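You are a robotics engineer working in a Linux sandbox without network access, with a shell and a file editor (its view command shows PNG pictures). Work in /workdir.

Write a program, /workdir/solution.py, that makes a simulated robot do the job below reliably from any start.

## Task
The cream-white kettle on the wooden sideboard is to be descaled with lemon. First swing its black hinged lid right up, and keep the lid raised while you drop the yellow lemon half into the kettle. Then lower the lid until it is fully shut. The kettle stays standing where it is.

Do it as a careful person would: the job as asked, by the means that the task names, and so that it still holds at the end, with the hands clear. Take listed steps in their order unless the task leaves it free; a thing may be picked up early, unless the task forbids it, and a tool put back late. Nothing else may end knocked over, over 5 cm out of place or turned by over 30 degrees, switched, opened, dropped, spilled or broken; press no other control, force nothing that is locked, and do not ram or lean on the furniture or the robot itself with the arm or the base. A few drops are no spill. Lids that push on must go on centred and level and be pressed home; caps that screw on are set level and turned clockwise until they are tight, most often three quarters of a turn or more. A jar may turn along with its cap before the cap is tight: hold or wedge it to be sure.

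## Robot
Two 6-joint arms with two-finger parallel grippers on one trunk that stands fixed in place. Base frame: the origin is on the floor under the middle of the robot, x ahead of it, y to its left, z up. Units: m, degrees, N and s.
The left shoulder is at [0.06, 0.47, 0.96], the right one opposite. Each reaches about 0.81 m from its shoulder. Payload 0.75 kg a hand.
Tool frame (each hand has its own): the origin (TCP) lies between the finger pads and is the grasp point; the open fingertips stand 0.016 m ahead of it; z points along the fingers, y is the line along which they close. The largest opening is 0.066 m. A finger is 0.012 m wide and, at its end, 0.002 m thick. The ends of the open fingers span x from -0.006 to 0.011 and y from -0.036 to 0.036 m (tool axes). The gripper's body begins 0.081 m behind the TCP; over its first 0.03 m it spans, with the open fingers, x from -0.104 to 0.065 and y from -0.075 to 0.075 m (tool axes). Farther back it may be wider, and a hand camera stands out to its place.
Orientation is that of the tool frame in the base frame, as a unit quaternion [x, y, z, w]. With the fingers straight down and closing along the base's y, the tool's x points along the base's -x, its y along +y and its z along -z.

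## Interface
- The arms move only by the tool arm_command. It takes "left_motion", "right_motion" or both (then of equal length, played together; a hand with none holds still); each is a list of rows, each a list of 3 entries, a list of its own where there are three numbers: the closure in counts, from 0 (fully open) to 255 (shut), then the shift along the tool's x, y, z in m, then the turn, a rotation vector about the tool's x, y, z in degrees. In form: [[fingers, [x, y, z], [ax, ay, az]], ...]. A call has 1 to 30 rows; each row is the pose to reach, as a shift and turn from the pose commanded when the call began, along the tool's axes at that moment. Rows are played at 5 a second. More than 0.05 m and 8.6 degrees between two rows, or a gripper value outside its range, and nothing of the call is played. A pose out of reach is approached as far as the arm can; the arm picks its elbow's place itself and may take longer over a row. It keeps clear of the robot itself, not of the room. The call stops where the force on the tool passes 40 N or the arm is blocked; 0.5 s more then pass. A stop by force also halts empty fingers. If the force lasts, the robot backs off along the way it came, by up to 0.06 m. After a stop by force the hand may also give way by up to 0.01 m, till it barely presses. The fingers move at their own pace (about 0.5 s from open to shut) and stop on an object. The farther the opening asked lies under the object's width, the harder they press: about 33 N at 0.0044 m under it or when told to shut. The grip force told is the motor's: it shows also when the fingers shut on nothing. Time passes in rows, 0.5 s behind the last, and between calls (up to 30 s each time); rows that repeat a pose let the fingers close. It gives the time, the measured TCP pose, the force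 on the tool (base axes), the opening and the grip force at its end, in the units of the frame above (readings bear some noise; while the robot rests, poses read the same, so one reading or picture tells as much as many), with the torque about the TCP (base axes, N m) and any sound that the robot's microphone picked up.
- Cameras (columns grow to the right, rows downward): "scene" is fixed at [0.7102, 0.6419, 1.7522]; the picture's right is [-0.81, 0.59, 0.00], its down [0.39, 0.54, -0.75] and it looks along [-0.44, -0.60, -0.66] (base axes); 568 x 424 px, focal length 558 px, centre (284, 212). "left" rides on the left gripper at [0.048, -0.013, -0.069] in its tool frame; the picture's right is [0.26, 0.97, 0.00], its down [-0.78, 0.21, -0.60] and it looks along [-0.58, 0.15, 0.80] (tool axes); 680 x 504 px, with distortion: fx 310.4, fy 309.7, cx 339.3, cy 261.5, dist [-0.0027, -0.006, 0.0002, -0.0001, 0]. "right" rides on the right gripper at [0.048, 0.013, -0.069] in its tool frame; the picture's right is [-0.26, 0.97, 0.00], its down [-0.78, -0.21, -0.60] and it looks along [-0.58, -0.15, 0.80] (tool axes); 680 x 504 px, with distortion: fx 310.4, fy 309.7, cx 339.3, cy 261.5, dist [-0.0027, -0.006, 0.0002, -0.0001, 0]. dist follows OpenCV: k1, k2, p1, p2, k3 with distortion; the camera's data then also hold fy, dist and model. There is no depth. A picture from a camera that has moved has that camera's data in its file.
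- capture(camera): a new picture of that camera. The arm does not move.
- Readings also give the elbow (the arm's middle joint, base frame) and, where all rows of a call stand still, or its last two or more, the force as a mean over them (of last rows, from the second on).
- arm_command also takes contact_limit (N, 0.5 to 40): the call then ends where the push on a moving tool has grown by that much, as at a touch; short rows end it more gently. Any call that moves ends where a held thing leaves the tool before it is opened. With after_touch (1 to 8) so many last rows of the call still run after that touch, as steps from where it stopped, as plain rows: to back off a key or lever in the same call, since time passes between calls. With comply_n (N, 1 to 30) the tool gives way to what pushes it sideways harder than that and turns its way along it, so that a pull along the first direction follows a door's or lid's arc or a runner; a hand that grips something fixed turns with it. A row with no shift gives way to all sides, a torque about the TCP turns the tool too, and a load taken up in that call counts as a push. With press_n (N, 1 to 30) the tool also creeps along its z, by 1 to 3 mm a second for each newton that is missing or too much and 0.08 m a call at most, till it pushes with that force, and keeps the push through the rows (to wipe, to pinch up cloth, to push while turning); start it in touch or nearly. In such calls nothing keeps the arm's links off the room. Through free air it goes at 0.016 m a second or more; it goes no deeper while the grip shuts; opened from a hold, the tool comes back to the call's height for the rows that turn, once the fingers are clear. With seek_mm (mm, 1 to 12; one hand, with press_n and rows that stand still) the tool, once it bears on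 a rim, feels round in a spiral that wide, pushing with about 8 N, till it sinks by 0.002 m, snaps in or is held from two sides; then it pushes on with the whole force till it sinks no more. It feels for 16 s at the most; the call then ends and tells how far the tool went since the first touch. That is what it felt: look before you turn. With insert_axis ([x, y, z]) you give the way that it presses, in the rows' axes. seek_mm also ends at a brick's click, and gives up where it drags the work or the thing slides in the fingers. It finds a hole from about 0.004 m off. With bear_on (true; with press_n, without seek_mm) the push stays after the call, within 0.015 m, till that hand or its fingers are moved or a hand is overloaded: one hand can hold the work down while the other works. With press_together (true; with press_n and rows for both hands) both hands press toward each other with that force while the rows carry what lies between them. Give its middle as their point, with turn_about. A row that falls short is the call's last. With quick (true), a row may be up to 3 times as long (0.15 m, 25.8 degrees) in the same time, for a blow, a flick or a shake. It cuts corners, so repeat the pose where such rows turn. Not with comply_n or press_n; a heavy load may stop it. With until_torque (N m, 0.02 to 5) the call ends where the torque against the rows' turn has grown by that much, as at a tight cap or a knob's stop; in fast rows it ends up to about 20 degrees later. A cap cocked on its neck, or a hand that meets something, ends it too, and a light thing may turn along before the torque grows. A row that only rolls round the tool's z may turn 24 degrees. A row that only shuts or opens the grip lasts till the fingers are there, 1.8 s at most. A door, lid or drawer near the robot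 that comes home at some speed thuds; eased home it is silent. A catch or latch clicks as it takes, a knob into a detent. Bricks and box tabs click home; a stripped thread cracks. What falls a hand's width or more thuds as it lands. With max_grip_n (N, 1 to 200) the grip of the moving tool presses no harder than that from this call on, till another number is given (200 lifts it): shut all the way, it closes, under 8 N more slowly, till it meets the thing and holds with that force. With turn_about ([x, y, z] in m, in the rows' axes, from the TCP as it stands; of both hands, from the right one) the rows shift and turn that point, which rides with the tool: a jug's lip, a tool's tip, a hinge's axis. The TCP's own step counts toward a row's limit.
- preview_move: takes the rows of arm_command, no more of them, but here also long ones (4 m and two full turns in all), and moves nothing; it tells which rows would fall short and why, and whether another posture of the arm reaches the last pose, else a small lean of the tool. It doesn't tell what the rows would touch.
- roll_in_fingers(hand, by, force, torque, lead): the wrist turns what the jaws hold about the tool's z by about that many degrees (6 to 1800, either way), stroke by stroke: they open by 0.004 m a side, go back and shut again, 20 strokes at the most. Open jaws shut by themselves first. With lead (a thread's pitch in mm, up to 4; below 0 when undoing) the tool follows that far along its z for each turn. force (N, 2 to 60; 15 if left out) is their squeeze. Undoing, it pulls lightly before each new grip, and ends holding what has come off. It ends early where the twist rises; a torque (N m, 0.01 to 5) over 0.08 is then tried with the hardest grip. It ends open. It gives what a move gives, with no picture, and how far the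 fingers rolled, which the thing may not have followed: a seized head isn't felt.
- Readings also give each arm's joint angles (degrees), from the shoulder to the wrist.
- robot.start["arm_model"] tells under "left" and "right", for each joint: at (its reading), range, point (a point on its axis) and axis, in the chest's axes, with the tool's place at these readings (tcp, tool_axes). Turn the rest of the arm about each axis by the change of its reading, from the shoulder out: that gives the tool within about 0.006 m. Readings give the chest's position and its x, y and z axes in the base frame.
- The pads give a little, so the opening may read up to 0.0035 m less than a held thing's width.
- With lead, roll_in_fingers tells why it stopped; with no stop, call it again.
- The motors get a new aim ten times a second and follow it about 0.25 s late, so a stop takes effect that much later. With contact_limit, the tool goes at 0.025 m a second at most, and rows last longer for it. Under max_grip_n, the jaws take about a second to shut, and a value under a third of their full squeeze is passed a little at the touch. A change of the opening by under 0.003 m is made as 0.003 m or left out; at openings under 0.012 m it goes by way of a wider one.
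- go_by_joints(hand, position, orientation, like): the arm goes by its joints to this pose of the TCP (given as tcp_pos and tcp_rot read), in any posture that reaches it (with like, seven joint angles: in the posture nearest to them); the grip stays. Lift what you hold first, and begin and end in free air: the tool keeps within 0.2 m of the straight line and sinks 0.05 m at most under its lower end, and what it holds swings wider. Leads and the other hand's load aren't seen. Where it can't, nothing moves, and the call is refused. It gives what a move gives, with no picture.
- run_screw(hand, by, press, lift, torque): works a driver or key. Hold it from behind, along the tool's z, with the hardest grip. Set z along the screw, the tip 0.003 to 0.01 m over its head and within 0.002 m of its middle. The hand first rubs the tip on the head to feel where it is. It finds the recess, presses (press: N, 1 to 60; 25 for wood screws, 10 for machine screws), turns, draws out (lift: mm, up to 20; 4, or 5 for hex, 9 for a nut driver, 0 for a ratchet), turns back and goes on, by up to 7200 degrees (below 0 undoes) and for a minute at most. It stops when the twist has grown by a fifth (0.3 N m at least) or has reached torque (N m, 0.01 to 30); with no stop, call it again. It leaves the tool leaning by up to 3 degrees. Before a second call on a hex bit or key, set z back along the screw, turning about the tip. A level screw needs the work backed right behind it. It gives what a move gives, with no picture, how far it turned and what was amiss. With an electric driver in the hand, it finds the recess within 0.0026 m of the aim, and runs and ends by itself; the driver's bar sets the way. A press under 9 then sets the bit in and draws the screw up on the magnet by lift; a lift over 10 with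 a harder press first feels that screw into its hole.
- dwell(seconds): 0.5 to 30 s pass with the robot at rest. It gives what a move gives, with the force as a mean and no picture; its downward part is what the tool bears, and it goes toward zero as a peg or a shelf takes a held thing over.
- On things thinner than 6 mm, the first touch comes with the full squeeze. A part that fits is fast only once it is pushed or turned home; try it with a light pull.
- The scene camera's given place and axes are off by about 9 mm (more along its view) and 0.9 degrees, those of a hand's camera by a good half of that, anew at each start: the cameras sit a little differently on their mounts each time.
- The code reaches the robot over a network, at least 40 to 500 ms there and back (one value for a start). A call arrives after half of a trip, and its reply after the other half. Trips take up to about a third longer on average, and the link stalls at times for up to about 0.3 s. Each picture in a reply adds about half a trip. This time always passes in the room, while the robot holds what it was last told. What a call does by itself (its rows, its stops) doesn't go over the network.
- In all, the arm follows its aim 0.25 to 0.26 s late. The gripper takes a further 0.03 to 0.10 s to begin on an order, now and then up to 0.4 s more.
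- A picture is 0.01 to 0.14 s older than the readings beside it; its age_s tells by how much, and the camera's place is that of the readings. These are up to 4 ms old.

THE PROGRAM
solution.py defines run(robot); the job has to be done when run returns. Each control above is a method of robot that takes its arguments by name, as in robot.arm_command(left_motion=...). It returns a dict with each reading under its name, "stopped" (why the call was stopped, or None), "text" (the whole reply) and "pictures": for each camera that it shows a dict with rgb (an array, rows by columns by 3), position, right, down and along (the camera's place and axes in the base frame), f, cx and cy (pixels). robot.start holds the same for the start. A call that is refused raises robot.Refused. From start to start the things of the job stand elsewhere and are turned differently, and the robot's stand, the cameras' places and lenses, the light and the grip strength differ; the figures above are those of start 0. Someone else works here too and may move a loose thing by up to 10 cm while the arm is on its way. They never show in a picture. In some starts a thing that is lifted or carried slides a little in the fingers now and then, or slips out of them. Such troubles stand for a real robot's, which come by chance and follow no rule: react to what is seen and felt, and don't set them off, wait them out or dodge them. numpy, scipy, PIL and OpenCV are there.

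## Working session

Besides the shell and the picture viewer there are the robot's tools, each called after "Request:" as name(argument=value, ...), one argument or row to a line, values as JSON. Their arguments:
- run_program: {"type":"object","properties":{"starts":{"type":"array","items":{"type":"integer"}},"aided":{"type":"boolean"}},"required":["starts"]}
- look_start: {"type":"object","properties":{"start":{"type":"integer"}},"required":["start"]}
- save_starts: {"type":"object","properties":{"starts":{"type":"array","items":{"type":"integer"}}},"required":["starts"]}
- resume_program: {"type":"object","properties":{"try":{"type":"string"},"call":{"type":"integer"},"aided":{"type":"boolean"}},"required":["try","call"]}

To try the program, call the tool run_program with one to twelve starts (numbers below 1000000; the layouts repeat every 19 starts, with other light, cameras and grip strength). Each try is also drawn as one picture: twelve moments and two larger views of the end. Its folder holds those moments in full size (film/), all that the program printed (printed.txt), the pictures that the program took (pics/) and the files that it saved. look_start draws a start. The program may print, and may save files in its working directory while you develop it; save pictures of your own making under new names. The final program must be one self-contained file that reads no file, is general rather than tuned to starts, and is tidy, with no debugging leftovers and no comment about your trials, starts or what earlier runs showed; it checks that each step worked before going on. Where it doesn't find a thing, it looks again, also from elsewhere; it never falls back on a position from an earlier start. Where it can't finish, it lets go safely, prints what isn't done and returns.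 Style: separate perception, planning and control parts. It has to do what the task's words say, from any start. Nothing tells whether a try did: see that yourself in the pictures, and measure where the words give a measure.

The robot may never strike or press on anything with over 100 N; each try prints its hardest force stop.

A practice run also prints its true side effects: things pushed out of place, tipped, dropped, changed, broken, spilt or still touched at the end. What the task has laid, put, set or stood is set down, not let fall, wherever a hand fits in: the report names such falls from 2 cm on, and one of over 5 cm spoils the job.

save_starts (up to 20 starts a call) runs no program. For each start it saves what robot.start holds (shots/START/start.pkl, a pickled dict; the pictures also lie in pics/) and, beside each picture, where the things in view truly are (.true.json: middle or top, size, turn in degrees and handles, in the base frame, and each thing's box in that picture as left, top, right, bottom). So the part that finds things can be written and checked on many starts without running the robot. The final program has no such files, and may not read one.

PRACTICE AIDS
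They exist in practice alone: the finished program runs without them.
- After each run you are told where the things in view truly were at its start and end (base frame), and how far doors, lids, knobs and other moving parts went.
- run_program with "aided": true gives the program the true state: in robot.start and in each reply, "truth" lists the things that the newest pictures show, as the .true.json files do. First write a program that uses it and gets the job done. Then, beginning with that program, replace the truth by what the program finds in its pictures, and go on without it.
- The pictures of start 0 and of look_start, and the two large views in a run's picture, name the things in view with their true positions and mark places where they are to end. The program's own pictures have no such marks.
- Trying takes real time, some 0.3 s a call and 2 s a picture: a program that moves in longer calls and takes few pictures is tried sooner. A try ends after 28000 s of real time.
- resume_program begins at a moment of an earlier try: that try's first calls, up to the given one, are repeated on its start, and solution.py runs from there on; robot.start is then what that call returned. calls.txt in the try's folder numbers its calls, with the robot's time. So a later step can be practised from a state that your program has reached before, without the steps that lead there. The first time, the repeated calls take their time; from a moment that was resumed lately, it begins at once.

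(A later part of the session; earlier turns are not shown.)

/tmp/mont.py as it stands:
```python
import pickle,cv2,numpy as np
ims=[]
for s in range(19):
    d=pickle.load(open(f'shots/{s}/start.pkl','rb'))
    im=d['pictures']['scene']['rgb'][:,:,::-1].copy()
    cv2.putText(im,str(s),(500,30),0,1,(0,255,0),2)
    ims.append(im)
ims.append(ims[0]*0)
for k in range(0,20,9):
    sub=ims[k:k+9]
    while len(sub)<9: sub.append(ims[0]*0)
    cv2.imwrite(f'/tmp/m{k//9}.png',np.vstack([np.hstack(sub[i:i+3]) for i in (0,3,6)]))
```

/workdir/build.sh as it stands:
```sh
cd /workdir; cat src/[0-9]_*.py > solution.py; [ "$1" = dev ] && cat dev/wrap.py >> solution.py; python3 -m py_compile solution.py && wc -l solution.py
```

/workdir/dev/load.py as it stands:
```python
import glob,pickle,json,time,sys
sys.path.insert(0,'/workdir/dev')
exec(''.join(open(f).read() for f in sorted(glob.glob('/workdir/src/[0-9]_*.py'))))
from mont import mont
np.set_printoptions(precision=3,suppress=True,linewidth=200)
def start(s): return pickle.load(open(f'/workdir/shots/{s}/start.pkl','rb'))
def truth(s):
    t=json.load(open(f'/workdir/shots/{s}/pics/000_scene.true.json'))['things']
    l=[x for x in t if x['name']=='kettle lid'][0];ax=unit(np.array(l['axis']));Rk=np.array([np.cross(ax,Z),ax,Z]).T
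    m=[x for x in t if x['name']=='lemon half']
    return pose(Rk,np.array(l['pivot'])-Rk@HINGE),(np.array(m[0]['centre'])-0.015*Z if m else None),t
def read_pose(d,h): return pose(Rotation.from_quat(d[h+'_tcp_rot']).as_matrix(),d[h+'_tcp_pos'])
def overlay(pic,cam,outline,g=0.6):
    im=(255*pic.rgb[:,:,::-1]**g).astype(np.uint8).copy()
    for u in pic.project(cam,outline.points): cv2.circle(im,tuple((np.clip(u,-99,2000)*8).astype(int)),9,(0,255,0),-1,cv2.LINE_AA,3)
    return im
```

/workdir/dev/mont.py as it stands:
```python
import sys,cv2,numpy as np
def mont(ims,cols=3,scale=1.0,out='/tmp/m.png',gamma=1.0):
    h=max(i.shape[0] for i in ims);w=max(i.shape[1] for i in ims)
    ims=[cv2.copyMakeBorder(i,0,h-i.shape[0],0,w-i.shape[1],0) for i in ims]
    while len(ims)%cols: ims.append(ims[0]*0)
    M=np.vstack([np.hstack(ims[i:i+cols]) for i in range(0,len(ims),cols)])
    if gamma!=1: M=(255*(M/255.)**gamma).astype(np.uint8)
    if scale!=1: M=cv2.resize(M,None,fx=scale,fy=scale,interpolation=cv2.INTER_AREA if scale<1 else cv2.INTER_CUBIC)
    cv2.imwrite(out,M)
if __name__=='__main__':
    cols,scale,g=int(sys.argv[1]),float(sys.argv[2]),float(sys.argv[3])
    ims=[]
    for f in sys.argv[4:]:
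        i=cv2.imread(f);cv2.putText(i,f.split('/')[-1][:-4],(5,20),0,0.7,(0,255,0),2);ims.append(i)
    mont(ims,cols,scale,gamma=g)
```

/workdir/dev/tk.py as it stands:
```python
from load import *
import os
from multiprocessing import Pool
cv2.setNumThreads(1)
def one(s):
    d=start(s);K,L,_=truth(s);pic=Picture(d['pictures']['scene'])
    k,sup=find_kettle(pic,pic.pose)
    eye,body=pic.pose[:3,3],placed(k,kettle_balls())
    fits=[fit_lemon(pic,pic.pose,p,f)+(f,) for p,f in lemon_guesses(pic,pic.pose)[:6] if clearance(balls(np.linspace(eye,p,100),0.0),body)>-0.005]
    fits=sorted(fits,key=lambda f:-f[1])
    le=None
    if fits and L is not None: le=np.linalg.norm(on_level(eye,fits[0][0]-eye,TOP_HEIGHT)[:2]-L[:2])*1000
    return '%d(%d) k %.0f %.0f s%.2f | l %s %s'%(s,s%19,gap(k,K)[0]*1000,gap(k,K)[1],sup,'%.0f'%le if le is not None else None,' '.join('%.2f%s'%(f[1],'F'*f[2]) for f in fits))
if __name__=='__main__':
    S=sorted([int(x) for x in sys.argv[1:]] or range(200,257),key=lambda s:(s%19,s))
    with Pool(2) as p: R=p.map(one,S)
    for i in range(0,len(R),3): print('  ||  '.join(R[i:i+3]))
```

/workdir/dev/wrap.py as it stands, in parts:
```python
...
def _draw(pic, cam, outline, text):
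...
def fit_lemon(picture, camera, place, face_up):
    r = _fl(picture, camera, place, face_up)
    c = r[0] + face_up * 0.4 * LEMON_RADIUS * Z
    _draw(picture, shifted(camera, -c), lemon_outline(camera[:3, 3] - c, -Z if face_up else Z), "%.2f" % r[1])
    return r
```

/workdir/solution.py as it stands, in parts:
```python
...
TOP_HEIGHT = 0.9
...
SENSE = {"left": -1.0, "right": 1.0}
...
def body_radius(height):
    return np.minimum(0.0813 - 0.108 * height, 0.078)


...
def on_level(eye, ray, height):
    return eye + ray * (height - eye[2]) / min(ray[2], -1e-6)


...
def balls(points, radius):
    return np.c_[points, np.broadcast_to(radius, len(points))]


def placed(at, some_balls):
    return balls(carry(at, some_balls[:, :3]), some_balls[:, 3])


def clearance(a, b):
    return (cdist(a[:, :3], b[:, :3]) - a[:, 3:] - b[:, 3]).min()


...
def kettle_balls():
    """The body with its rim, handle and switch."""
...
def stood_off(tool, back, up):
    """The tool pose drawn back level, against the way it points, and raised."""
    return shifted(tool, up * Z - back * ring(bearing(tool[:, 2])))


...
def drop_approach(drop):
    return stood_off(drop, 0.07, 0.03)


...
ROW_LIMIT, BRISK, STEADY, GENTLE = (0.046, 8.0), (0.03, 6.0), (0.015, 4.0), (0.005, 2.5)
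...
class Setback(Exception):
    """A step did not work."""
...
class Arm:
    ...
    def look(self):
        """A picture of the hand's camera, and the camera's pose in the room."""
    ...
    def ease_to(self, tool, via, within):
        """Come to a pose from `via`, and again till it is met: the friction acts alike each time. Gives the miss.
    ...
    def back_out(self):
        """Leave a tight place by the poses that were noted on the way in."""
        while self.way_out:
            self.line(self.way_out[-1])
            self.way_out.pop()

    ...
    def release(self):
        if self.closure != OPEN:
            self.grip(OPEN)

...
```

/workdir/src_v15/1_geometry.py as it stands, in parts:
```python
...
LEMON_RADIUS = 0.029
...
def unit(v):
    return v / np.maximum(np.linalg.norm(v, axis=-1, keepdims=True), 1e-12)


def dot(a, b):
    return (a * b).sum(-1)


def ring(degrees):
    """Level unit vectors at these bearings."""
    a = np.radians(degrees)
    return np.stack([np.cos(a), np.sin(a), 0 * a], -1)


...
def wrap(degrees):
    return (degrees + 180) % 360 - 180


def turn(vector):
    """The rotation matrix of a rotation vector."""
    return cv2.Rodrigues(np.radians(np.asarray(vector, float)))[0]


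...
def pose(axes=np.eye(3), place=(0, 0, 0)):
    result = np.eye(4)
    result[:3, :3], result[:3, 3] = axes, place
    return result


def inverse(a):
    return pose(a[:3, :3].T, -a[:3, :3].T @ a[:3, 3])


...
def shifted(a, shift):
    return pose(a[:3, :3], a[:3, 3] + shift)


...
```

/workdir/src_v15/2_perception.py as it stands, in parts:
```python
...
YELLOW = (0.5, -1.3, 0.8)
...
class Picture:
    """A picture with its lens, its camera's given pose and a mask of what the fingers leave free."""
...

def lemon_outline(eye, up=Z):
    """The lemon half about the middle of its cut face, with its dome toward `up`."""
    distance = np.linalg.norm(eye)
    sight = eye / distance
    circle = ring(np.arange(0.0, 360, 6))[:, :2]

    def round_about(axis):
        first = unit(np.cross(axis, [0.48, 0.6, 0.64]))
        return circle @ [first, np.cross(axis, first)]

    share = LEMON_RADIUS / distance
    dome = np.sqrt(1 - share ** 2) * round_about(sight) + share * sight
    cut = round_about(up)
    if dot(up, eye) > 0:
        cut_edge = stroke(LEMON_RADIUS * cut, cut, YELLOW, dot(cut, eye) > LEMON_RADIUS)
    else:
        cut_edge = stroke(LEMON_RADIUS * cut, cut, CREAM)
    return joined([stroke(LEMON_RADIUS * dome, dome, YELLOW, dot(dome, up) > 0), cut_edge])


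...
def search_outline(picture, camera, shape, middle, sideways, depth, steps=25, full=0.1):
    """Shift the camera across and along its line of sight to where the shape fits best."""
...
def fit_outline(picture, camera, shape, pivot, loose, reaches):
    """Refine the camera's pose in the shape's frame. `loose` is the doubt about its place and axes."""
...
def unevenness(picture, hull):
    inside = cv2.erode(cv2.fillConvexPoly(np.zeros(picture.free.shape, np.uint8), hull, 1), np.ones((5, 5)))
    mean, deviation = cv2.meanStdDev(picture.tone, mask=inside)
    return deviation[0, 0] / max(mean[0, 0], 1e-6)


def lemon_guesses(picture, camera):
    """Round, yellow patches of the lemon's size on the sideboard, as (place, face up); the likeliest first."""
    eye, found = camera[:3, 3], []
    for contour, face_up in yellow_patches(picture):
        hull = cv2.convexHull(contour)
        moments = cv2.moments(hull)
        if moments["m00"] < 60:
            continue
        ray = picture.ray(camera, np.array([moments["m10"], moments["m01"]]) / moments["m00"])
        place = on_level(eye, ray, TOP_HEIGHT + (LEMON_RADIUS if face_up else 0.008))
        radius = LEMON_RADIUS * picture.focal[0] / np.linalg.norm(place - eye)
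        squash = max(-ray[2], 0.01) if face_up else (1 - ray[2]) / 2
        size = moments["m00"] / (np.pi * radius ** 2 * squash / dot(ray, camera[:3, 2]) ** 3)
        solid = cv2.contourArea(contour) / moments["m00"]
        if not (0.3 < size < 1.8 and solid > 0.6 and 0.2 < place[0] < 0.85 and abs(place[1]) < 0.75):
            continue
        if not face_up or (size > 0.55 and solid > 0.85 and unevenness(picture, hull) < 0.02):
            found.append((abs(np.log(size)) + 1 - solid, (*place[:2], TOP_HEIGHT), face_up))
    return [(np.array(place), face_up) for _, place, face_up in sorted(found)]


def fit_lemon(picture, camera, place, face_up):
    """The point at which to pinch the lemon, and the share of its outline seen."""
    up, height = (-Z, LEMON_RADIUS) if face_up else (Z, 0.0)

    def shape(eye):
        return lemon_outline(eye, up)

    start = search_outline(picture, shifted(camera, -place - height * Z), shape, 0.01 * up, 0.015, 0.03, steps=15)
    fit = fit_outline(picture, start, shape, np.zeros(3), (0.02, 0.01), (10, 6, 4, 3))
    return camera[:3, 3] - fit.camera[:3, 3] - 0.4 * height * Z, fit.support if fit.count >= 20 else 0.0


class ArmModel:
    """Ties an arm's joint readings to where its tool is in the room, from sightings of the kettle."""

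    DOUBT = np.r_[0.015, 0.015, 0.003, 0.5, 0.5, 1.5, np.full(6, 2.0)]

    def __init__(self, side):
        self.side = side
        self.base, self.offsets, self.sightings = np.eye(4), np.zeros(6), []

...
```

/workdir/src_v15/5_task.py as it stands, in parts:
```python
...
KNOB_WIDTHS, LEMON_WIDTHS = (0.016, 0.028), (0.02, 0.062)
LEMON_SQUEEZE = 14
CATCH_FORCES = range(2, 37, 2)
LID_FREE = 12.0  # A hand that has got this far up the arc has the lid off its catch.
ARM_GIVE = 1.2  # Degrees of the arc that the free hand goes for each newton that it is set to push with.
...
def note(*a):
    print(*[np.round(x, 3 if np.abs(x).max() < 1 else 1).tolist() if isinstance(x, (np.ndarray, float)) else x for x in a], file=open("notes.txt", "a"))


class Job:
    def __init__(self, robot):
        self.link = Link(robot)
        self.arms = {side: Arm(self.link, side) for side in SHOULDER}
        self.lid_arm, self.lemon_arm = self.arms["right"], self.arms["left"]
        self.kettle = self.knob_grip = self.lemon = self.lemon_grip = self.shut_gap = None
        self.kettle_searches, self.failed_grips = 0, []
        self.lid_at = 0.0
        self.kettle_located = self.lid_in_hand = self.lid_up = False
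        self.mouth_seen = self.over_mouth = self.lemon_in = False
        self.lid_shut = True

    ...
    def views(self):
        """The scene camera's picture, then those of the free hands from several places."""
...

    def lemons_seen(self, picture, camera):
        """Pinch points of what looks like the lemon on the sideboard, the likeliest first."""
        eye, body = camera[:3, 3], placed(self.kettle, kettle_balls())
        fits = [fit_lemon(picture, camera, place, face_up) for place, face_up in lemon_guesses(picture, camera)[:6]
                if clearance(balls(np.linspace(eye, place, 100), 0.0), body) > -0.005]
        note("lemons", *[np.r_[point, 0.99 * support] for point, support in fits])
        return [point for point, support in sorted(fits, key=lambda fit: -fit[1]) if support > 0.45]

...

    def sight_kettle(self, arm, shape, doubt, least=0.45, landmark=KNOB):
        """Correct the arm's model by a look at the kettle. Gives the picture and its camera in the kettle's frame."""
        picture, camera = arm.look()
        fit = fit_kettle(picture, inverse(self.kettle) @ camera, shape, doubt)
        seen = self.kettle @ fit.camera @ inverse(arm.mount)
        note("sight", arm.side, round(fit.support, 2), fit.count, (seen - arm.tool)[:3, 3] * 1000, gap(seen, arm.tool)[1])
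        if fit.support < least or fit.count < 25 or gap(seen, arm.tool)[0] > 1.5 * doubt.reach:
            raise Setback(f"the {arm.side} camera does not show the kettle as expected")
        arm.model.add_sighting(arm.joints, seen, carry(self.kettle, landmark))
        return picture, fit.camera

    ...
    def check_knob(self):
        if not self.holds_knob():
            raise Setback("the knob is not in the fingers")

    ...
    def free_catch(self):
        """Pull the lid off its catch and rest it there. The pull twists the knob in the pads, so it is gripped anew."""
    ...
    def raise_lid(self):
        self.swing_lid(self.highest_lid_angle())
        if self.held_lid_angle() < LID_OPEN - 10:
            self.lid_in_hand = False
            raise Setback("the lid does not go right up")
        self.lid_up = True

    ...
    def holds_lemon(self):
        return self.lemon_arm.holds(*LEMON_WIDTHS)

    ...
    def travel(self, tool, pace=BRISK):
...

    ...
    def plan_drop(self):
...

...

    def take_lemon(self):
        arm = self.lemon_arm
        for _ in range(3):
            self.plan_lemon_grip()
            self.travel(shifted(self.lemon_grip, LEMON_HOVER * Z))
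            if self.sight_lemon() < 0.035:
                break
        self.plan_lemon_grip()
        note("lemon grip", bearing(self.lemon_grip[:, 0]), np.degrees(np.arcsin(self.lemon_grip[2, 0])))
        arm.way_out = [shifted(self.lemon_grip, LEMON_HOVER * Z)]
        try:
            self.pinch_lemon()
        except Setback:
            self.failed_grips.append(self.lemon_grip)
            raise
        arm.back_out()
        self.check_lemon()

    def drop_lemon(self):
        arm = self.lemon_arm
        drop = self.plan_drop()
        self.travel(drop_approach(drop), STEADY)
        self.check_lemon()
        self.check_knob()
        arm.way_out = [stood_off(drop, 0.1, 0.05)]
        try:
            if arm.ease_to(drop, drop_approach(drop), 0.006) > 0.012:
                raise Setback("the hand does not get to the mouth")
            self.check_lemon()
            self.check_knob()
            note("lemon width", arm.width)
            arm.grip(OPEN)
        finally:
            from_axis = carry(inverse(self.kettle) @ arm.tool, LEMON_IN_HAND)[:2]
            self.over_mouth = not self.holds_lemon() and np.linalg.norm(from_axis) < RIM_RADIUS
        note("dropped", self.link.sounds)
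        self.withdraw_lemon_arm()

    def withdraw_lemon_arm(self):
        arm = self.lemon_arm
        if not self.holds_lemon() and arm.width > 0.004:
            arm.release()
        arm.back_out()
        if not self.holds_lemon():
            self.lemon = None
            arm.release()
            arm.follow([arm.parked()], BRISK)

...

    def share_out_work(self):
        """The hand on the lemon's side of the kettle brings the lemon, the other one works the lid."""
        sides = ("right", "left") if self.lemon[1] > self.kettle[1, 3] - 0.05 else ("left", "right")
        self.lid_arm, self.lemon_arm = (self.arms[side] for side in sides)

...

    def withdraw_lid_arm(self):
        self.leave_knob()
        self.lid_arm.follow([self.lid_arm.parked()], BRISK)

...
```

View /tmp/m.png

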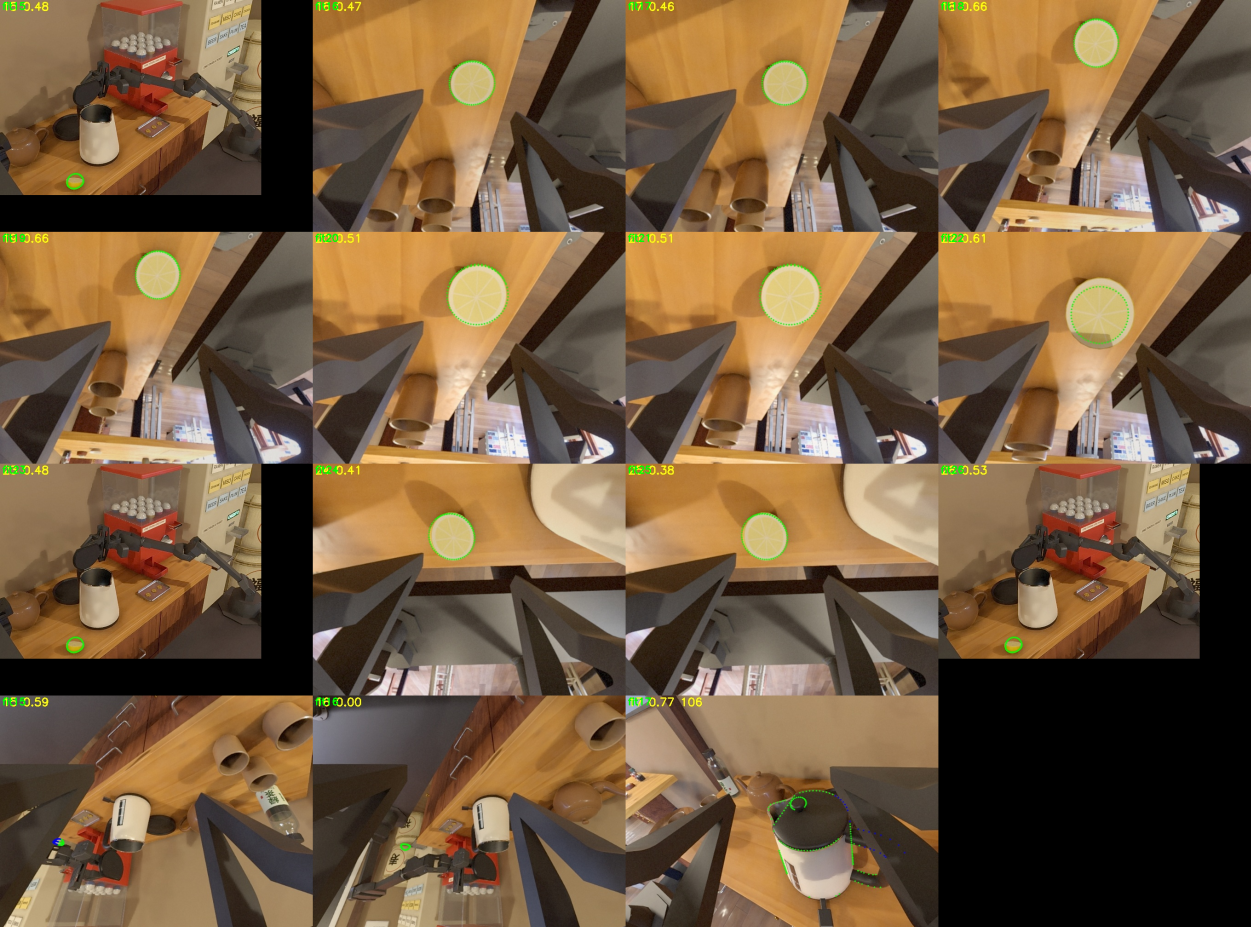

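```bash
cd /workdir; cat > dev/ti.py <<'E'
from load import *
ims=[]
for f in sorted(glob.glob('runs/02[5-9]_*/log.pkl'))[:40]:
    log=pickle.load(open(f,'rb'))
    k=[i for i,(n,kw,r) in enumerate(log) if 'thud' in str(r.get('heard'))]
    if not k: continue
    r=log[k[-1]][2]
    print(f,k,list(r.get('pictures',{})))
    if 'left' in r.get('pictures',{}): ims.append(np.asarray(r['pictures']['left']['rgb'])[:,:,2::-1].copy())
if ims: mont(ims[:20],5,0.36)
E
python3 dev/ti.py | head -8
```

```text
runs/025_start219/log.pkl [96] []
runs/025_start228/log.pkl [88] []
runs/025_start301/log.pkl [86] []
runs/025_start302/log.pkl [78] []
runs/025_start304/log.pkl [116] []
runs/025_start305/log.pkl [89] []
runs/025_start306/log.pkl [84] []
runs/026_start303/log.pkl [80] []
```

```bash
cd /workdir; python3 - <<'E'
p='src/2_perception.py';s=open(p).read()
s=s.replace('''def lemon_guesses(picture, camera):
    """Round, yellow patches of the lemon's size on the sideboard, as (place, face up); the likeliest first."""
''','''def lemon_guesses(picture, camera, wary):
    """Round, yellow patches of the lemon's size on the sideboard, as (place, face up); the likeliest first.

    Many things are pale, so a wary search takes only those for the cut face that are evenly lit.
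    """
''')
s=s.replace('''        if not face_up or (size > 0.55 and solid > 0.85 and unevenness(picture, hull) < 0.02):
''','''        if not (face_up and wary) or (size > 0.4 and solid > 0.85 and unevenness(picture, hull) < 0.02):
''')
old=s[s.index("def fit_lemon"):s.index("class ArmModel")]
new='''def fit_lemon(picture, camera, place, face_up):
    """The point under the lemon, and the share of its outline seen. Face up, it may lie at a slant."""
    if face_up:
        height, loose = LEMON_RADIUS, (0.02, 20.0)
        slants = [turn(30 * axis) @ turn(180 * X) for axis in (0 * Z, X, Y, -X, -Y)]
    else:
        height, loose, slants = 0.0, (0.02, 0.01), [np.eye(3)]
    fits = []
    for slant in slants:
        start = inverse(pose(slant, place + height * Z)) @ camera
        start = search_outline(picture, start, lemon_outline, 0.01 * Z, 0.015, 0.03, steps=15)
        fits.append(fit_outline(picture, start, lemon_outline, np.zeros(3), loose, (10, 6, 4, 3)))
    fit = max(fits, key=merit)
    return (camera @ inverse(fit.camera))[:3, 3] - 0.8 * height * Z, fit.support if fit.count >= 30 else 0.0


'''
s=s.replace(old,new)
s=s.replace('''def lemon_outline(eye, up=Z):
    """The lemon half about the middle of its cut face, with its dome toward `up`."""''','''def lemon_outline(eye):
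    """The lemon half about the middle of its cut face, with its dome toward z."""''')
s=s.replace('''    circle = ring(np.arange(0.0, 360, 6))[:, :2]

    def round_about(axis):
        first = unit(np.cross(axis, [0.48, 0.6, 0.64]))
        return circle @ [first, np.cross(axis, first)]

    share = LEMON_RADIUS / distance
    dome = np.sqrt(1 - share ** 2) * round_about(sight) + share * sight
    cut = round_about(up)
    if dot(up, eye) > 0:
''','''    cut = ring(np.arange(0.0, 360, 6))
    first = unit(np.cross(sight, [0.48, 0.6, 0.64]))
    share = min(LEMON_RADIUS / distance, 0.9)
    dome = np.sqrt(1 - share ** 2) * cut[:, :2] @ [first, np.cross(sight, first)] + share * sight
    if eye[2] > 0:
''').replace("dome, YELLOW, dot(dome, up) > 0)","dome, YELLOW, dome[:, 2] > 0)")
open(p,'w').write(s)
p='dev/wrap.py';s=open(p).read()
s=s.replace('''    c = r[0] + face_up * 0.4 * LEMON_RADIUS * Z
    _draw(picture, shifted(camera, -c), lemon_outline(camera[:3, 3] - c, -Z if face_up else Z), "%.2f" % r[1])''','''    c = inverse(pose(turn(face_up * 180 * X), r[0] + face_up * 0.8 * LEMON_RADIUS * Z)) @ camera
    if r[1] > 0.3:
        _draw(picture, c, lemon_outline(c[:3, 3]), "%.2f %s" % (r[1], "F" * face_up))''');open(p,'w').write(s)
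p='dev/tk.py';s=open(p).read()
s=s.replace("lemon_guesses(pic,pic.pose)[:6] if","lemon_guesses(pic,pic.pose,True)[:6] if");open(p,'w').write(s)
E
cat > dev/tf.py <<'E'
from load import *
for run in ('029_start218','028_start307'):
  log=pickle.load(open(f'runs/{run}/log.pkl','rb'))
  k=[i for i,(n,kw,r) in enumerate(log) if 'thud' in str(r.get('heard'))][0]
  for i,(n,kw,r) in list(enumerate(log))[k:k+40]:
    if n!='capture': continue
    c=kw['camera'];pic=Picture(r['pictures'][c]);cam=pic.pose;t=time.time()
    pl=lemon_guesses(pic,cam,c=='scene')[:6]
    R=sorted([(fit_lemon(pic,cam,p,f),f) for p,f in pl],key=lambda x:-x[0][1])
    print(i,c,'%.1fs'%(time.time()-t),*['%s %.2f%s'%(r[0],r[1],'F'*f) for r,f in R if r[1]>0.3])
E
python3 dev/tf.py
```

```text
88 scene 0.1s [0.385 0.223 0.882] 0.52
94 scene 0.0s [0.384 0.223 0.883] 0.49
96 left 0.5s [0.364 0.231 0.902] 0.77F [0.364 0.231 0.902] 0.77F
98 left 0.6s [0.367 0.231 0.903] 0.77F [0.368 0.231 0.903] 0.69F
100 left 0.7s [0.363 0.231 0.904] 1.00F [0.363 0.231 0.904] 1.00F
102 left 0.6s [0.363 0.23  0.904] 0.97F [0.362 0.229 0.903] 0.95F [0.358 0.242 0.904] 0.63
107 scene 0.0s [0.384 0.223 0.884] 0.52
110 left 1.1s [0.36  0.224 0.903] 0.86F [0.361 0.223 0.908] 0.74F
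114 scene 0.0s [0.384 0.223 0.884] 0.54
117 left 1.3s [0.361 0.224 0.907] 0.76F [0.36  0.226 0.902] 0.70F
121 scene 0.0s [0.384 0.223 0.883] 0.49
124 left 1.3s [0.361 0.223 0.907] 0.79F [0.361 0.223 0.906] 0.74F
87 scene 0.0s
93 scene 0.5s [0.319 0.323 0.936] 1.00F [0.319 0.323 0.936] 1.00F
95 left 0.7s [0.35  0.323 0.915] 0.90F [0.35  0.323 0.915] 0.90F [0.351 0.322 0.917] 0.87F
97 left 1.3s [0.352 0.319 0.912] 0.93F [0.352 0.319 0.912] 0.93F [0.352 0.319 0.912] 0.93F
99 left 1.0s [0.352 0.321 0.913] 0.84F [0.352 0.323 0.914] 0.83F [0.352 0.323 0.914] 0.82F
112 scene 0.0s
114 left 0.5s [ 0.531 -0.104  0.935] 0.34F
```

```bash
cd /workdir; python3 - <<'E'
p='src/5_task.py';s=open(p).read()
old=s[s.index("    def lemons_seen"):s.index("    def sight_kettle")]
new='''    def lemons_seen(self, picture, camera, wary=False, inside=False):
        """The points under what looks like the lemon, beside the kettle or inside it; the likeliest first."""
        def possible(place):
            off_axis = np.linalg.norm(place - self.kettle[:3, 3])
            if inside:
                return off_axis < body_radius(0.0)
            hidden = clearance(balls(np.linspace(camera[:3, 3], place, 100), 0.0), body) < -0.005
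            return body_radius(0.0) < off_axis < LEMON_RANGE and not hidden

        body = placed(self.kettle, kettle_balls())
        guesses = [(place, face_up) for place, face_up in lemon_guesses(picture, camera, wary) if possible(place)]
        fits = [fit_lemon(picture, camera, *guess) for guess in guesses[:5]]
        note("lemons", "inside" * inside, *[np.r_[point, 0.99 * support] for point, support in fits])
        return [point for point, support in sorted(fits, key=lambda fit: -fit[1]) if support > 0.45]

    def locate_lemon(self):
        """Find the lemon. One that was let go over the mouth and does not lie outside is in the kettle."""
        for picture, camera in islice(self.views(), 2 if self.let_go else None):
            for point in self.lemons_seen(picture, camera, wary=True):
                self.lemon = on_level(camera[:3, 3], point - camera[:3, 3], TOP_HEIGHT)
                if self.let_go:
                    self.let_go = False
                    raise Setback("the lemon fell beside the kettle")
                return
        if self.let_go:
            self.lemon_in = True
        elif self.lid_up and self.mouth_seen:
            self.reach_over_mouth()
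            self.look_inside()
        if not self.lemon_in:
            raise Setback("the lemon was not found")

'''
s=s.replace(old,new)
old=s[s.index("    def drop_lemon"):s.index("    def withdraw_lemon_arm")]
new='''    def reach_over_mouth(self):
        arm, drop = self.lemon_arm, self.plan_drop()
        self.travel(drop_approach(drop), STEADY)
        self.check_knob()
        arm.way_out = [stood_off(drop, 0.1, 0.05)]
        if arm.ease_to(drop, drop_approach(drop), 0.006) > 0.012:
            raise Setback("the hand does not get to the mouth")
        self.check_knob()

    def look_inside(self):
        self.lemon_in = bool(self.lemons_seen(*self.lemon_arm.look(), inside=True))
        self.withdraw_lemon_arm()

    def drop_lemon(self):
        self.reach_over_mouth()
        note("lemon width", self.lemon_arm.width)
        self.let_go = self.holds_lemon()
        self.lemon_arm.release()
        note("dropped", self.link.sounds)
        self.look_inside()

'''
s=s.replace(old,new)
s=s.replace("self.mouth_seen = self.over_mouth = self.lemon_in = False","self.mouth_seen = self.let_go = self.lemon_in = False")
s=s.replace("LEMON_SQUEEZE = 14\n","LEMON_SQUEEZE = 14\nLEMON_RANGE = 0.45  # The lemon is sought this far round the kettle.\n")
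s=s.replace('''    def take_lemon(self):
        arm = self.lemon_arm
''','''    def take_lemon(self):
        arm = self.lemon_arm
        if self.lemon_past_kettle() > 0.1:
            self.lid_in_hand = False
            raise Setback("the lemon lies on the side of the other hand")
''')
old=s[s.index("    def share_out_work"):s.index("    def withdraw_lid_arm")]
new='''    def lemon_past_kettle(self):
        """How far the lemon lies beyond the kettle, seen from the hand that is to bring it."""
        return SENSE[self.lemon_arm.side] * (self.lemon[1] - self.kettle[1, 3])

    def open_lid(self):
        """The hand on the lemon's side of the kettle is to bring the lemon, so the other one works the lid."""
        if not self.lid_in_hand:
            if self.lemon_past_kettle() > 0.05:
                self.lid_arm, self.lemon_arm = self.lemon_arm, self.lid_arm
            self.free_catch()
        self.raise_lid()

'''
s=s.replace(old,new)
open(p,'w').write(s)
E
grep -n "over_mouth\|share_out" src/*.py; sh build.sh dev; cat >> solution.py <<'E'

_sm = Job.sight_mouth
def _peek(self):
    _sm(self)
    self.reach_over_mouth()
    note("PEEK", self.lemons_seen(*self.lemon_arm.look(), inside=True))
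    self.lemon_arm.back_out()
Job.sight_mouth = _peek
E
```

```text
src/3_planning.py:97:    over_mouth = balls(DROP_POINT + np.outer([0.0, 0.04, 0.08], Z), 0.04)
src/3_planning.py:105:        free = clearance(placed(lid_swing(LID_OPEN) @ grip, palm), over_mouth)
src/5_task.py:88:            self.reach_over_mouth()
src/5_task.py:408:    def reach_over_mouth(self):
src/5_task.py:422:        self.reach_over_mouth()
1635 solution.py
```

Request:
run_program(
  starts=[316,317,318,319,320,321],
)

```text
start 316: the program ran to its end; ended at 220 s after 103 calls; force stops 0; side effects: none; picture: runs/030_start316/film.png
truly, at the start (base frame, m): kettle lid middle [0.377, 0.085, 1.099], turned to -0.0 degrees (shut 0.0, open 82.0); lemon half middle [0.342, 0.318, 0.915], turned 163.0 degrees; kettle middle [0.374, 0.057, 0.998], turned -96.0 degrees; tea cup middle [0.328, 0.45, 0.944], turned 5.0 degrees; tea cup middle [0.328, 0.57, 0.944], turned 0.0 degrees; capsule knob middle [0.51, -0.41, 1.02], turned to -0.0 degrees (shut 0.0, open 360.0); tea cup middle [0.438, 0.5, 0.944], turned 0.0 degrees; toy capsule middle [0.562, -0.464, 1.182], turned 2.0 degrees; beer ticket key middle [0.436, -0.705, 1.17], slid to -0.0 (shut 0.0, open 0.004); toy capsule middle [0.563, -0.401, 1.182], turned -1.0 degrees; edamame ticket key middle [0.436, -0.705, 1.27], slid to -0.0 (shut 0.0, open 0.004); toy capsule middle [0.562, -0.34, 1.182], turned 0.0 degrees; toy capsule middle [0.621, -0.463, 1.182], turned 3.0 degrees; toy capsule middle [0.562, -0.277, 1.182], turned 7.0 degrees; toy capsule middle [0.62, -0.4, 1.182], turned -3.0 degrees; teapot lid middle [0.548, 0.296, 1.029], turned -90.0 degrees
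truly, at the end (base frame, m): kettle lid middle [0.377, 0.084, 1.099], turned to -0.0 degrees (shut 0.0, open 82.0); kettle middle [0.374, 0.056, 0.998], turned -96.0 degrees; ramen ticket key middle [0.436, -0.705, 1.37], slid to -0.0 (shut 0.0, open 0.004); edamame ticket key middle [0.436, -0.705, 1.27], slid to -0.0 (shut 0.0, open 0.004); tea cup middle [0.328, 0.45, 0.944], turned 5.0 degrees; gyoza ticket key middle [0.436, -0.835, 1.37], slid to -0.0 (shut 0.0, open 0.004); toy capsule middle [0.562, -0.464, 1.182], turned 2.0 degrees; toy capsule middle [0.563, -0.401, 1.182], turned -1.0 degrees; tea cup middle [0.328, 0.57, 0.944], turned 0.0 degrees; toy capsule middle [0.562, -0.34, 1.182], turned 0.0 degrees; beer ticket key middle [0.436, -0.705, 1.17], slid to -0.0 (shut 0.0, open 0.004); toy capsule middle [0.621, -0.463, 1.182], turned 3.0 degrees; tea cup middle [0.438, 0.5, 0.944], turned 0.0 degrees; toy capsule middle [0.62, -0.4, 1.182], turned -3.0 degrees; toy capsule middle [0.562, -0.277, 1.182], turned 7.0 degrees
truly, parts that move: kettle lid turns from 0 (shut) to 82 (open) degrees: -0 at the start, -0 to 81 on the way, -0 at the end; capsule knob turns from 0 (shut) to 360 (open) degrees: -0 at the start, -0 to -0 on the way, -0 at the end; beer ticket key slides from 0 (shut) to 4 (open) mm: -0 at the start, -0 to -0 on the way, -0 at the end; edamame ticket key slides from 0 (shut) to 4 (open) mm: -0 at the start, -0 to -0 on the way, -0 at the end; kettle switch turns from 0 (shut) to 14 (open) degrees: -0 at the start, -0 to -0 on the way, 0 at the end; candle drawer slides from 0 (shut) to 320 (open) mm: 0 at the start, 0 to 0 on the way, 0 at the end; guest stick drawer slides from 0 (shut) to 320 (open) mm: 0 at the start,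 0 to 0 on the way, 0 at the end; ramen ticket key slides from 0 (shut) to 4 (open) mm: -0 at the start, -0 to -0 on the way, -0 at the end

start 317: the program ran to its end; ended at 234 s after 116 calls; force stops 0; side effects: none; picture: runs/030_start317/film.png
truly, at the start (base frame, m): kettle lid middle [0.442, 0.022, 1.099], turned to -0.0 degrees (shut 0.0, open 82.0); lemon half middle [0.386, 0.211, 0.915], turned -89.0 degrees; kettle middle [0.44, -0.006, 0.998], turned -93.0 degrees; tea cup middle [0.4, 0.445, 0.944], turned 5.0 degrees; capsule knob middle [0.51, -0.46, 1.02], turned to -0.0 degrees (shut 0.0, open 360.0); tea cup middle [0.4, 0.565, 0.944], turned 0.0 degrees; toy capsule middle [0.563, -0.451, 1.182], turned -1.0 degrees; toy capsule middle [0.562, -0.514, 1.182], turned 2.0 degrees; toy capsule middle [0.562, -0.39, 1.182], turned 0.0 degrees; toy capsule middle [0.562, -0.327, 1.182], turned 7.0 degrees; tea cup middle [0.51, 0.495, 0.944], turned 0.0 degrees; beer ticket key middle [0.436, -0.755, 1.17], slid to -0.0 (shut 0.0, open 0.004); toy capsule middle [0.62, -0.45, 1.182], turned -3.0 degrees; toy capsule middle [0.621, -0.513, 1.182], turned 3.0 degrees; toy capsule middle [0.62, -0.39, 1.182], turned -4.0 degrees; brass token middle [0.38, -0.26, 0.905], turned -160.0 degrees
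truly, at the end (base frame, m): kettle lid middle [0.45, 0.018, 1.099], turned to -0.0 degrees (shut 0.0, open 82.0); kettle middle [0.448, -0.01, 0.998], turned -95.0 degrees; ramen ticket key middle [0.436, -0.755, 1.37], slid to -0.0 (shut 0.0, open 0.004); edamame ticket key middle [0.436, -0.755, 1.27], slid to -0.0 (shut 0.0, open 0.004); tea cup middle [0.4, 0.445, 0.944], turned 5.0 degrees; toy capsule middle [0.562, -0.514, 1.182], turned 2.0 degrees; toy capsule middle [0.563, -0.451, 1.182], turned -1.0 degrees; toy capsule middle [0.562, -0.39, 1.182], turned 0.0 degrees; tea cup middle [0.4, 0.565, 0.944], turned 0.0 degrees; toy capsule middle [0.562, -0.327, 1.182], turned 7.0 degrees
truly, parts that move: kettle lid turns from 0 (shut) to 82 (open) degrees: -0 at the start, -0 to 82 on the way, -0 at the end; capsule knob turns from 0 (shut) to 360 (open) degrees: -0 at the start, -0 to -0 on the way, -0 at the end; beer ticket key slides from 0 (shut) to 4 (open) mm: -0 at the start, -0 to -0 on the way, -0 at the end; kettle switch turns from 0 (shut) to 14 (open) degrees: -0 at the start, -0 to -0 on the way, 0 at the end; guest stick drawer slides from 0 (shut) to 320 (open) mm: 0 at the start, 0 to 0 on the way, 0 at the end; candle drawer slides from 0 (shut) to 320 (open) mm: 0 at the start, 0 to 0 on the way, 0 at the end; ramen ticket key slides from 0 (shut) to 4 (open) mm: -0 at the start, -0 to -0 on the way, -0 at the end; edamame ticket key slides from 0 (shut) to 4 (open) mm: -0 at the start, -0 to -0 on the way, -0 at the end

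start 318: the program ran to its end; ended at 258 s after 111 calls; force stops 0; side effects: none; picture: runs/030_start318/film.png
truly, at the start (base frame, m): kettle lid middle [0.361, 0.071, 1.099], turned to -0.0 degrees (shut 0.0, open 82.0); lemon half middle [0.361, 0.325, 0.915], turned 38.0 degrees; kettle middle [0.389, 0.07, 0.998], turned 0.0 degrees; tea cup middle [0.328, 0.45, 0.944], turned 5.0 degrees; tea cup middle [0.328, 0.57, 0.944], turned 0.0 degrees; capsule knob middle [0.51, -0.41, 1.02], turned to -0.0 degrees (shut 0.0, open 360.0); tea cup middle [0.438, 0.5, 0.944], turned 0.0 degrees; toy capsule middle [0.562, -0.464, 1.182], turned 2.0 degrees; toy capsule middle [0.563, -0.401, 1.182], turned -1.0 degrees; beer ticket key middle [0.436, -0.705, 1.17], slid to -0.0 (shut 0.0, open 0.004); toy capsule middle [0.562, -0.34, 1.182], turned 0.0 degrees; toy capsule middle [0.562, -0.277, 1.182], turned 7.0 degrees; teapot lid middle [0.548, 0.296, 1.029], turned -90.0 degrees; toy capsule middle [0.62, -0.34, 1.182], turned -4.0 degrees; green tea bottle cap middle [0.64, 0.57, 1.111], turned -90.0 degrees; teapot middle [0.548, 0.3, 0.959], turned -90.0 degrees
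truly, at the end (base frame, m): kettle lid middle [0.363, 0.069, 1.099], turned to -0.0 degrees (shut 0.0, open 82.0); kettle middle [0.391, 0.067, 0.998], turned -2.0 degrees; tea cup middle [0.328, 0.45, 0.944], turned 5.0 degrees; tea cup middle [0.328, 0.57, 0.944], turned 0.0 degrees; tea cup middle [0.438, 0.5, 0.944], turned 0.0 degrees; teapot lid middle [0.548, 0.296, 1.029], turned -90.0 degrees
truly, parts that move: kettle lid turns from 0 (shut) to 82 (open) degrees: -0 at the start, -0 to 82 on the way, -0 at the end; capsule knob turns from 0 (shut) to 360 (open) degrees: -0 at the start, -0 to -0 on the way, -0 at the end; beer ticket key slides from 0 (shut) to 4 (open) mm: -0 at the start, -0 to -0 on the way, -0 at the end; candle drawer slides from 0 (shut) to 320 (open) mm: 0 at the start, 0 to 0 on the way, 0 at the end; kettle switch turns from 0 (shut) to 14 (open) degrees: -0 at the start, -0 to -0 on the way, 0 at the end; guest stick drawer slides from 0 (shut) to 320 (open) mm: 0 at the start, 0 to 0 on the way, 0 at the end

start 319: the program ran to its end; ended at 271 s after 118 calls; force stops 0; side effects: none; picture: runs/030_start319/film.png
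truly, at the start (base frame, m): kettle lid middle [0.388, 0.021, 1.099], turned to -0.0 degrees (shut 0.0, open 82.0); lemon half middle [0.354, 0.193, 0.915], turned -5.0 degrees; kettle middle [0.416, 0.02, 0.998], turned 0.0 degrees; tea cup middle [0.355, 0.52, 0.944], turned 0.0 degrees; tea cup middle [0.355, 0.4, 0.944], turned 5.0 degrees; capsule knob middle [0.51, -0.46, 1.02], turned to -0.0 degrees (shut 0.0, open 360.0); toy capsule middle [0.563, -0.451, 1.182], turned -1.0 degrees; toy capsule middle [0.562, -0.514, 1.182], turned 2.0 degrees; toy capsule middle [0.562, -0.39, 1.182], turned 0.0 degrees; tea cup middle [0.465, 0.45, 0.944], turned 0.0 degrees; toy capsule middle [0.562, -0.327, 1.182], turned 7.0 degrees; beer ticket key middle [0.436, -0.755, 1.17], slid to -0.0 (shut 0.0, open 0.004); toy capsule middle [0.62, -0.45, 1.182], turned -3.0 degrees; toy capsule middle [0.621, -0.513, 1.182], turned 3.0 degrees; toy capsule middle [0.62, -0.39, 1.182], turned -4.0 degrees; brass token middle [0.38, -0.26, 0.905], turned -160.0 degrees
truly, at the end (base frame, m): kettle lid middle [0.389, 0.018, 1.099], turned to -0.0 degrees (shut 0.0, open 82.0); kettle middle [0.417, 0.017, 0.998], turned -1.0 degrees; tea cup middle [0.355, 0.4, 0.944], turned 5.0 degrees; tea cup middle [0.355, 0.52, 0.944], turned 0.0 degrees; tea cup middle [0.465, 0.45, 0.944], turned 0.0 degrees
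truly, parts that move: kettle lid turns from 0 (shut) to 82 (open) degrees: -0 at the start, -0 to 80.7 on the way, -0 at the end; capsule knob turns from 0 (shut) to 360 (open) degrees: -0 at the start, -0 to -0 on the way, -0 at the end; beer ticket key slides from 0 (shut) to 4 (open) mm: -0 at the start, -0 to -0 on the way, -0 at the end; candle drawer slides from 0 (shut) to 320 (open) mm: 0 at the start, 0 to 0 on the way, 0 at the end; kettle switch turns from 0 (shut) to 14 (open) degrees: -0 at the start, -0 to -0 on the way, 0 at the end; guest stick drawer slides from 0 (shut) to 320 (open) mm: 0 at the start, 0 to 0 on the way, 0 at the end

start 320: the program ran to its end; ended at 236 s after 113 calls; force stops 0; side effects: none; picture: runs/030_start320/film.png
truly, at the start (base frame, m): kettle lid middle [0.444, -0.002, 1.099], turned to -0.0 degrees (shut 0.0, open 82.0); lemon half middle [0.416, 0.28, 0.915], turned -178.0 degrees; kettle middle [0.472, -0.003, 0.998], turned -1.0 degrees; tea cup middle [0.45, 0.475, 0.944], turned 5.0 degrees; capsule knob middle [0.56, -0.46, 1.02], turned to -0.0 degrees (shut 0.0, open 360.0); tea cup middle [0.45, 0.595, 0.944], turned 0.0 degrees; toy capsule middle [0.613, -0.451, 1.182], turned -1.0 degrees; toy capsule middle [0.612, -0.514, 1.182], turned 2.0 degrees; toy capsule middle [0.612, -0.39, 1.182], turned 0.0 degrees; beer ticket key middle [0.486, -0.755, 1.17], slid to -0.0 (shut 0.0, open 0.004); toy capsule middle [0.612, -0.327, 1.182], turned 7.0 degrees; tea cup middle [0.56, 0.525, 0.944], turned 0.0 degrees; brass token middle [0.43, -0.26, 0.905], turned -160.0 degrees; toy capsule middle [0.67, -0.45, 1.182], turned -3.0 degrees; toy capsule middle [0.671, -0.513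, 1.182], turned 3.0 degrees; brass token middle [0.43, -0.22, 0.905], turned 73.0 degrees
truly, at the end (base frame, m): kettle lid middle [0.447, -0.005, 1.099], turned to -0.0 degrees (shut 0.0, open 82.0); kettle middle [0.475, -0.007, 0.998], turned -3.0 degrees; tea cup middle [0.45, 0.475, 0.944], turned 5.0 degrees
truly, parts that move: kettle lid turns from 0 (shut) to 82 (open) degrees: -0 at the start, -0 to 80.8 on the way, -0 at the end; capsule knob turns from 0 (shut) to 360 (open) degrees: -0 at the start, -0 to -0 on the way, -0 at the end; beer ticket key slides from 0 (shut) to 4 (open) mm: -0 at the start, -0 to -0 on the way, -0 at the end; candle drawer slides from 0 (shut) to 320 (open) mm: 0 at the start, 0 to 0 on the way, 0 at the end; kettle switch turns from 0 (shut) to 14 (open) degrees: -0 at the start, -0 to -0 on the way, 0 at the end; guest stick drawer slides from 0 (shut) to 320 (open) mm: 0 at the start, 0 to 0 on the way, 0 at the end

start 321: the program ran to its end; ended at 208 s after 111 calls; force stops 0; side effects: none; picture: runs/030_start321/film.png
truly, at the start (base frame, m): kettle lid middle [0.486, 0.031, 1.099], turned to -0.0 degrees (shut 0.0, open 82.0); lemon half middle [0.443, 0.239, 0.915], turned 54.0 degrees; kettle middle [0.477, 0.004, 0.998], turned -109.0 degrees; tea cup middle [0.45, 0.434, 0.944], turned 5.0 degrees; tea cup middle [0.45, 0.554, 0.944], turned 0.0 degrees; capsule knob middle [0.56, -0.51, 1.02], turned to -0.0 degrees (shut 0.0, open 360.0); toy capsule middle [0.612, -0.44, 1.182], turned 0.0 degrees; brass token middle [0.43, -0.31, 0.905], turned -160.0 degrees; toy capsule middle [0.612, -0.377, 1.182], turned 7.0 degrees; tea cup middle [0.56, 0.484,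 0.944], turned 0.0 degrees; brass token middle [0.43, -0.27, 0.905], turned 73.0 degrees; token tray middle [0.43, -0.27, 0.906], turned 0.0 degrees; brass token middle [0.43, -0.23, 0.905], turned -92.0 degrees; green tea bottle cap middle [0.69, 0.47, 1.111], turned -90.0 degrees; green tea bottle middle [0.69, 0.47, 1.009], turned -90.0 degrees; teapot lid middle [0.67, 0.28, 1.029], turned -90.0 degrees
truly, at the end (base frame, m): kettle lid middle [0.487, 0.03, 1.099], turned to -0.0 degrees (shut 0.0, open 82.0); kettle middle [0.478, 0.004, 0.998], turned -108.0 degrees; tea cup middle [0.45, 0.434, 0.944], turned 5.0 degrees
truly, parts that move: kettle lid turns from 0 (shut) to 82 (open) degrees: -0 at the start, -0 to 82 on the way, -0 at the end; capsule knob turns from 0 (shut) to 360 (open) degrees: -0 at the start, -0 to -0 on the way, -0 at the end; kettle switch turns from 0 (shut) to 14 (open) degrees: -0 at the start, -0 to -0 on the way, 0 at the end; guest stick drawer slides from 0 (shut) to 320 (open) mm: 0 at the start, 0 to 0 on the way, 0 at the end; candle drawer slides from 0 (shut) to 320 (open) mm: 0 at the start, 0 to 0 on the way, 0 at the end
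```

```bash
cd /workdir; for s in 316 317 318 319 320 321; do echo == $s; grep -A1 "inside" runs/030_start$s/notes.txt | grep "inside\|PEEK" | cut -c1-220; done; cat > dev/ti.py <<'E'
from load import *
ims=[];keep=[]
for f in sorted(glob.glob('runs/%s_*/log.pkl'%sys.argv[1])):
    log=pickle.load(open(f,'rb'))
    k=[i for i,(n,kw,r) in enumerate(log) if 'thud' in str(r.get('heard'))]
    caps=[i for i,(n,kw,r) in enumerate(log) if n=='capture' and kw['camera']=='left']
    a=[i for i in caps if i>k[-1]][0];b=[i for i in caps if i<k[-1]][-4]
    for i in (b,a):
        ims.append(np.asarray(log[i][2]['pictures']['left']['rgb'])[:,:,2::-1].copy());keep.append(log[i][2]['pictures']['left'])
mont(ims,4,0.46)
pickle.dump(keep,open('/tmp/inside%s.pkl'%sys.argv[1],'wb'))
E
python3 dev/ti.py 030
```

```text
== 316
lemons inside
PEEK []
lemons inside
== 317
lemons inside
PEEK []
lemons inside
== 318
lemons inside
PEEK []
lemons inside
== 319
lemons inside
PEEK []
lemons inside
== 320
lemons inside
PEEK []
lemons inside
== 321
lemons inside
PEEK []
lemons inside
```

View /tmp/m.png

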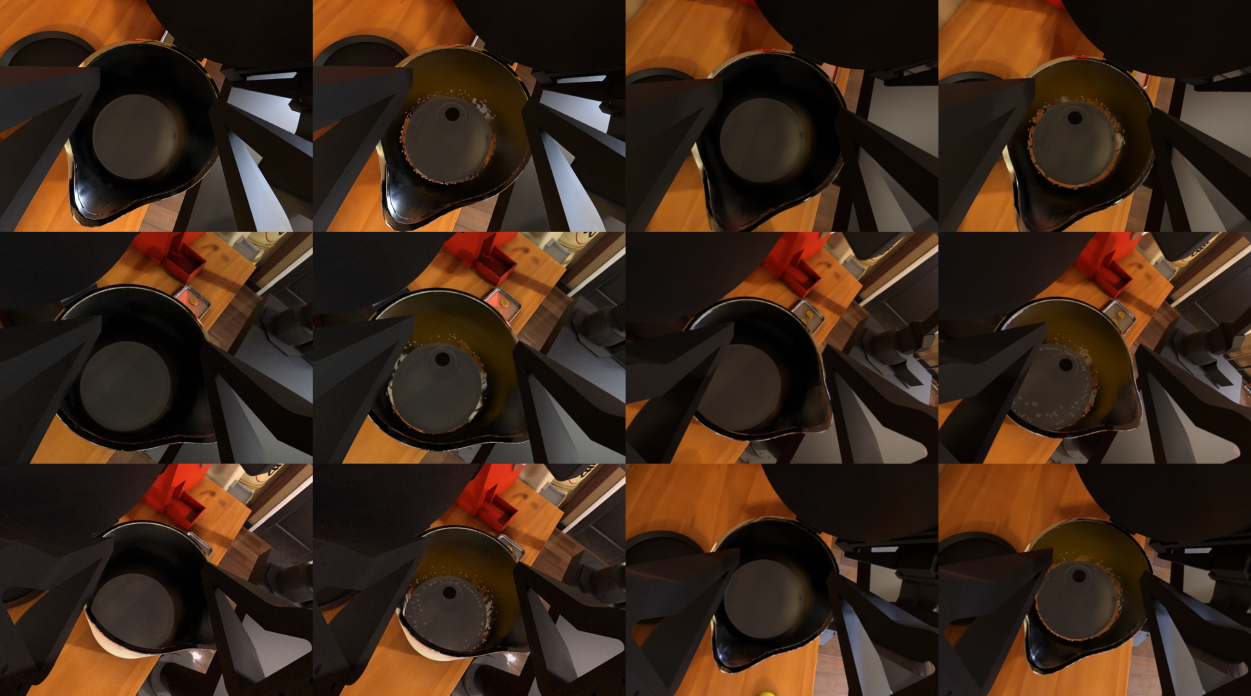

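```bash
cd /workdir; cat > dev/ti2.py <<'E'
from load import *
keep=pickle.load(open('/tmp/inside030.pkl','rb'))
ims=[np.asarray(d['rgb'])[:,:,2::-1].copy() for d in keep[:2]+keep[6:8]]
ims+=[cv2.imread(f) for f in ('runs/029_start214/pics/119_left.png','runs/029_start214/pics/117_scene.png')]
mont(ims,3,0.62,gamma=0.6)
E
python3 dev/ti2.py
```

```text
(no output)
```

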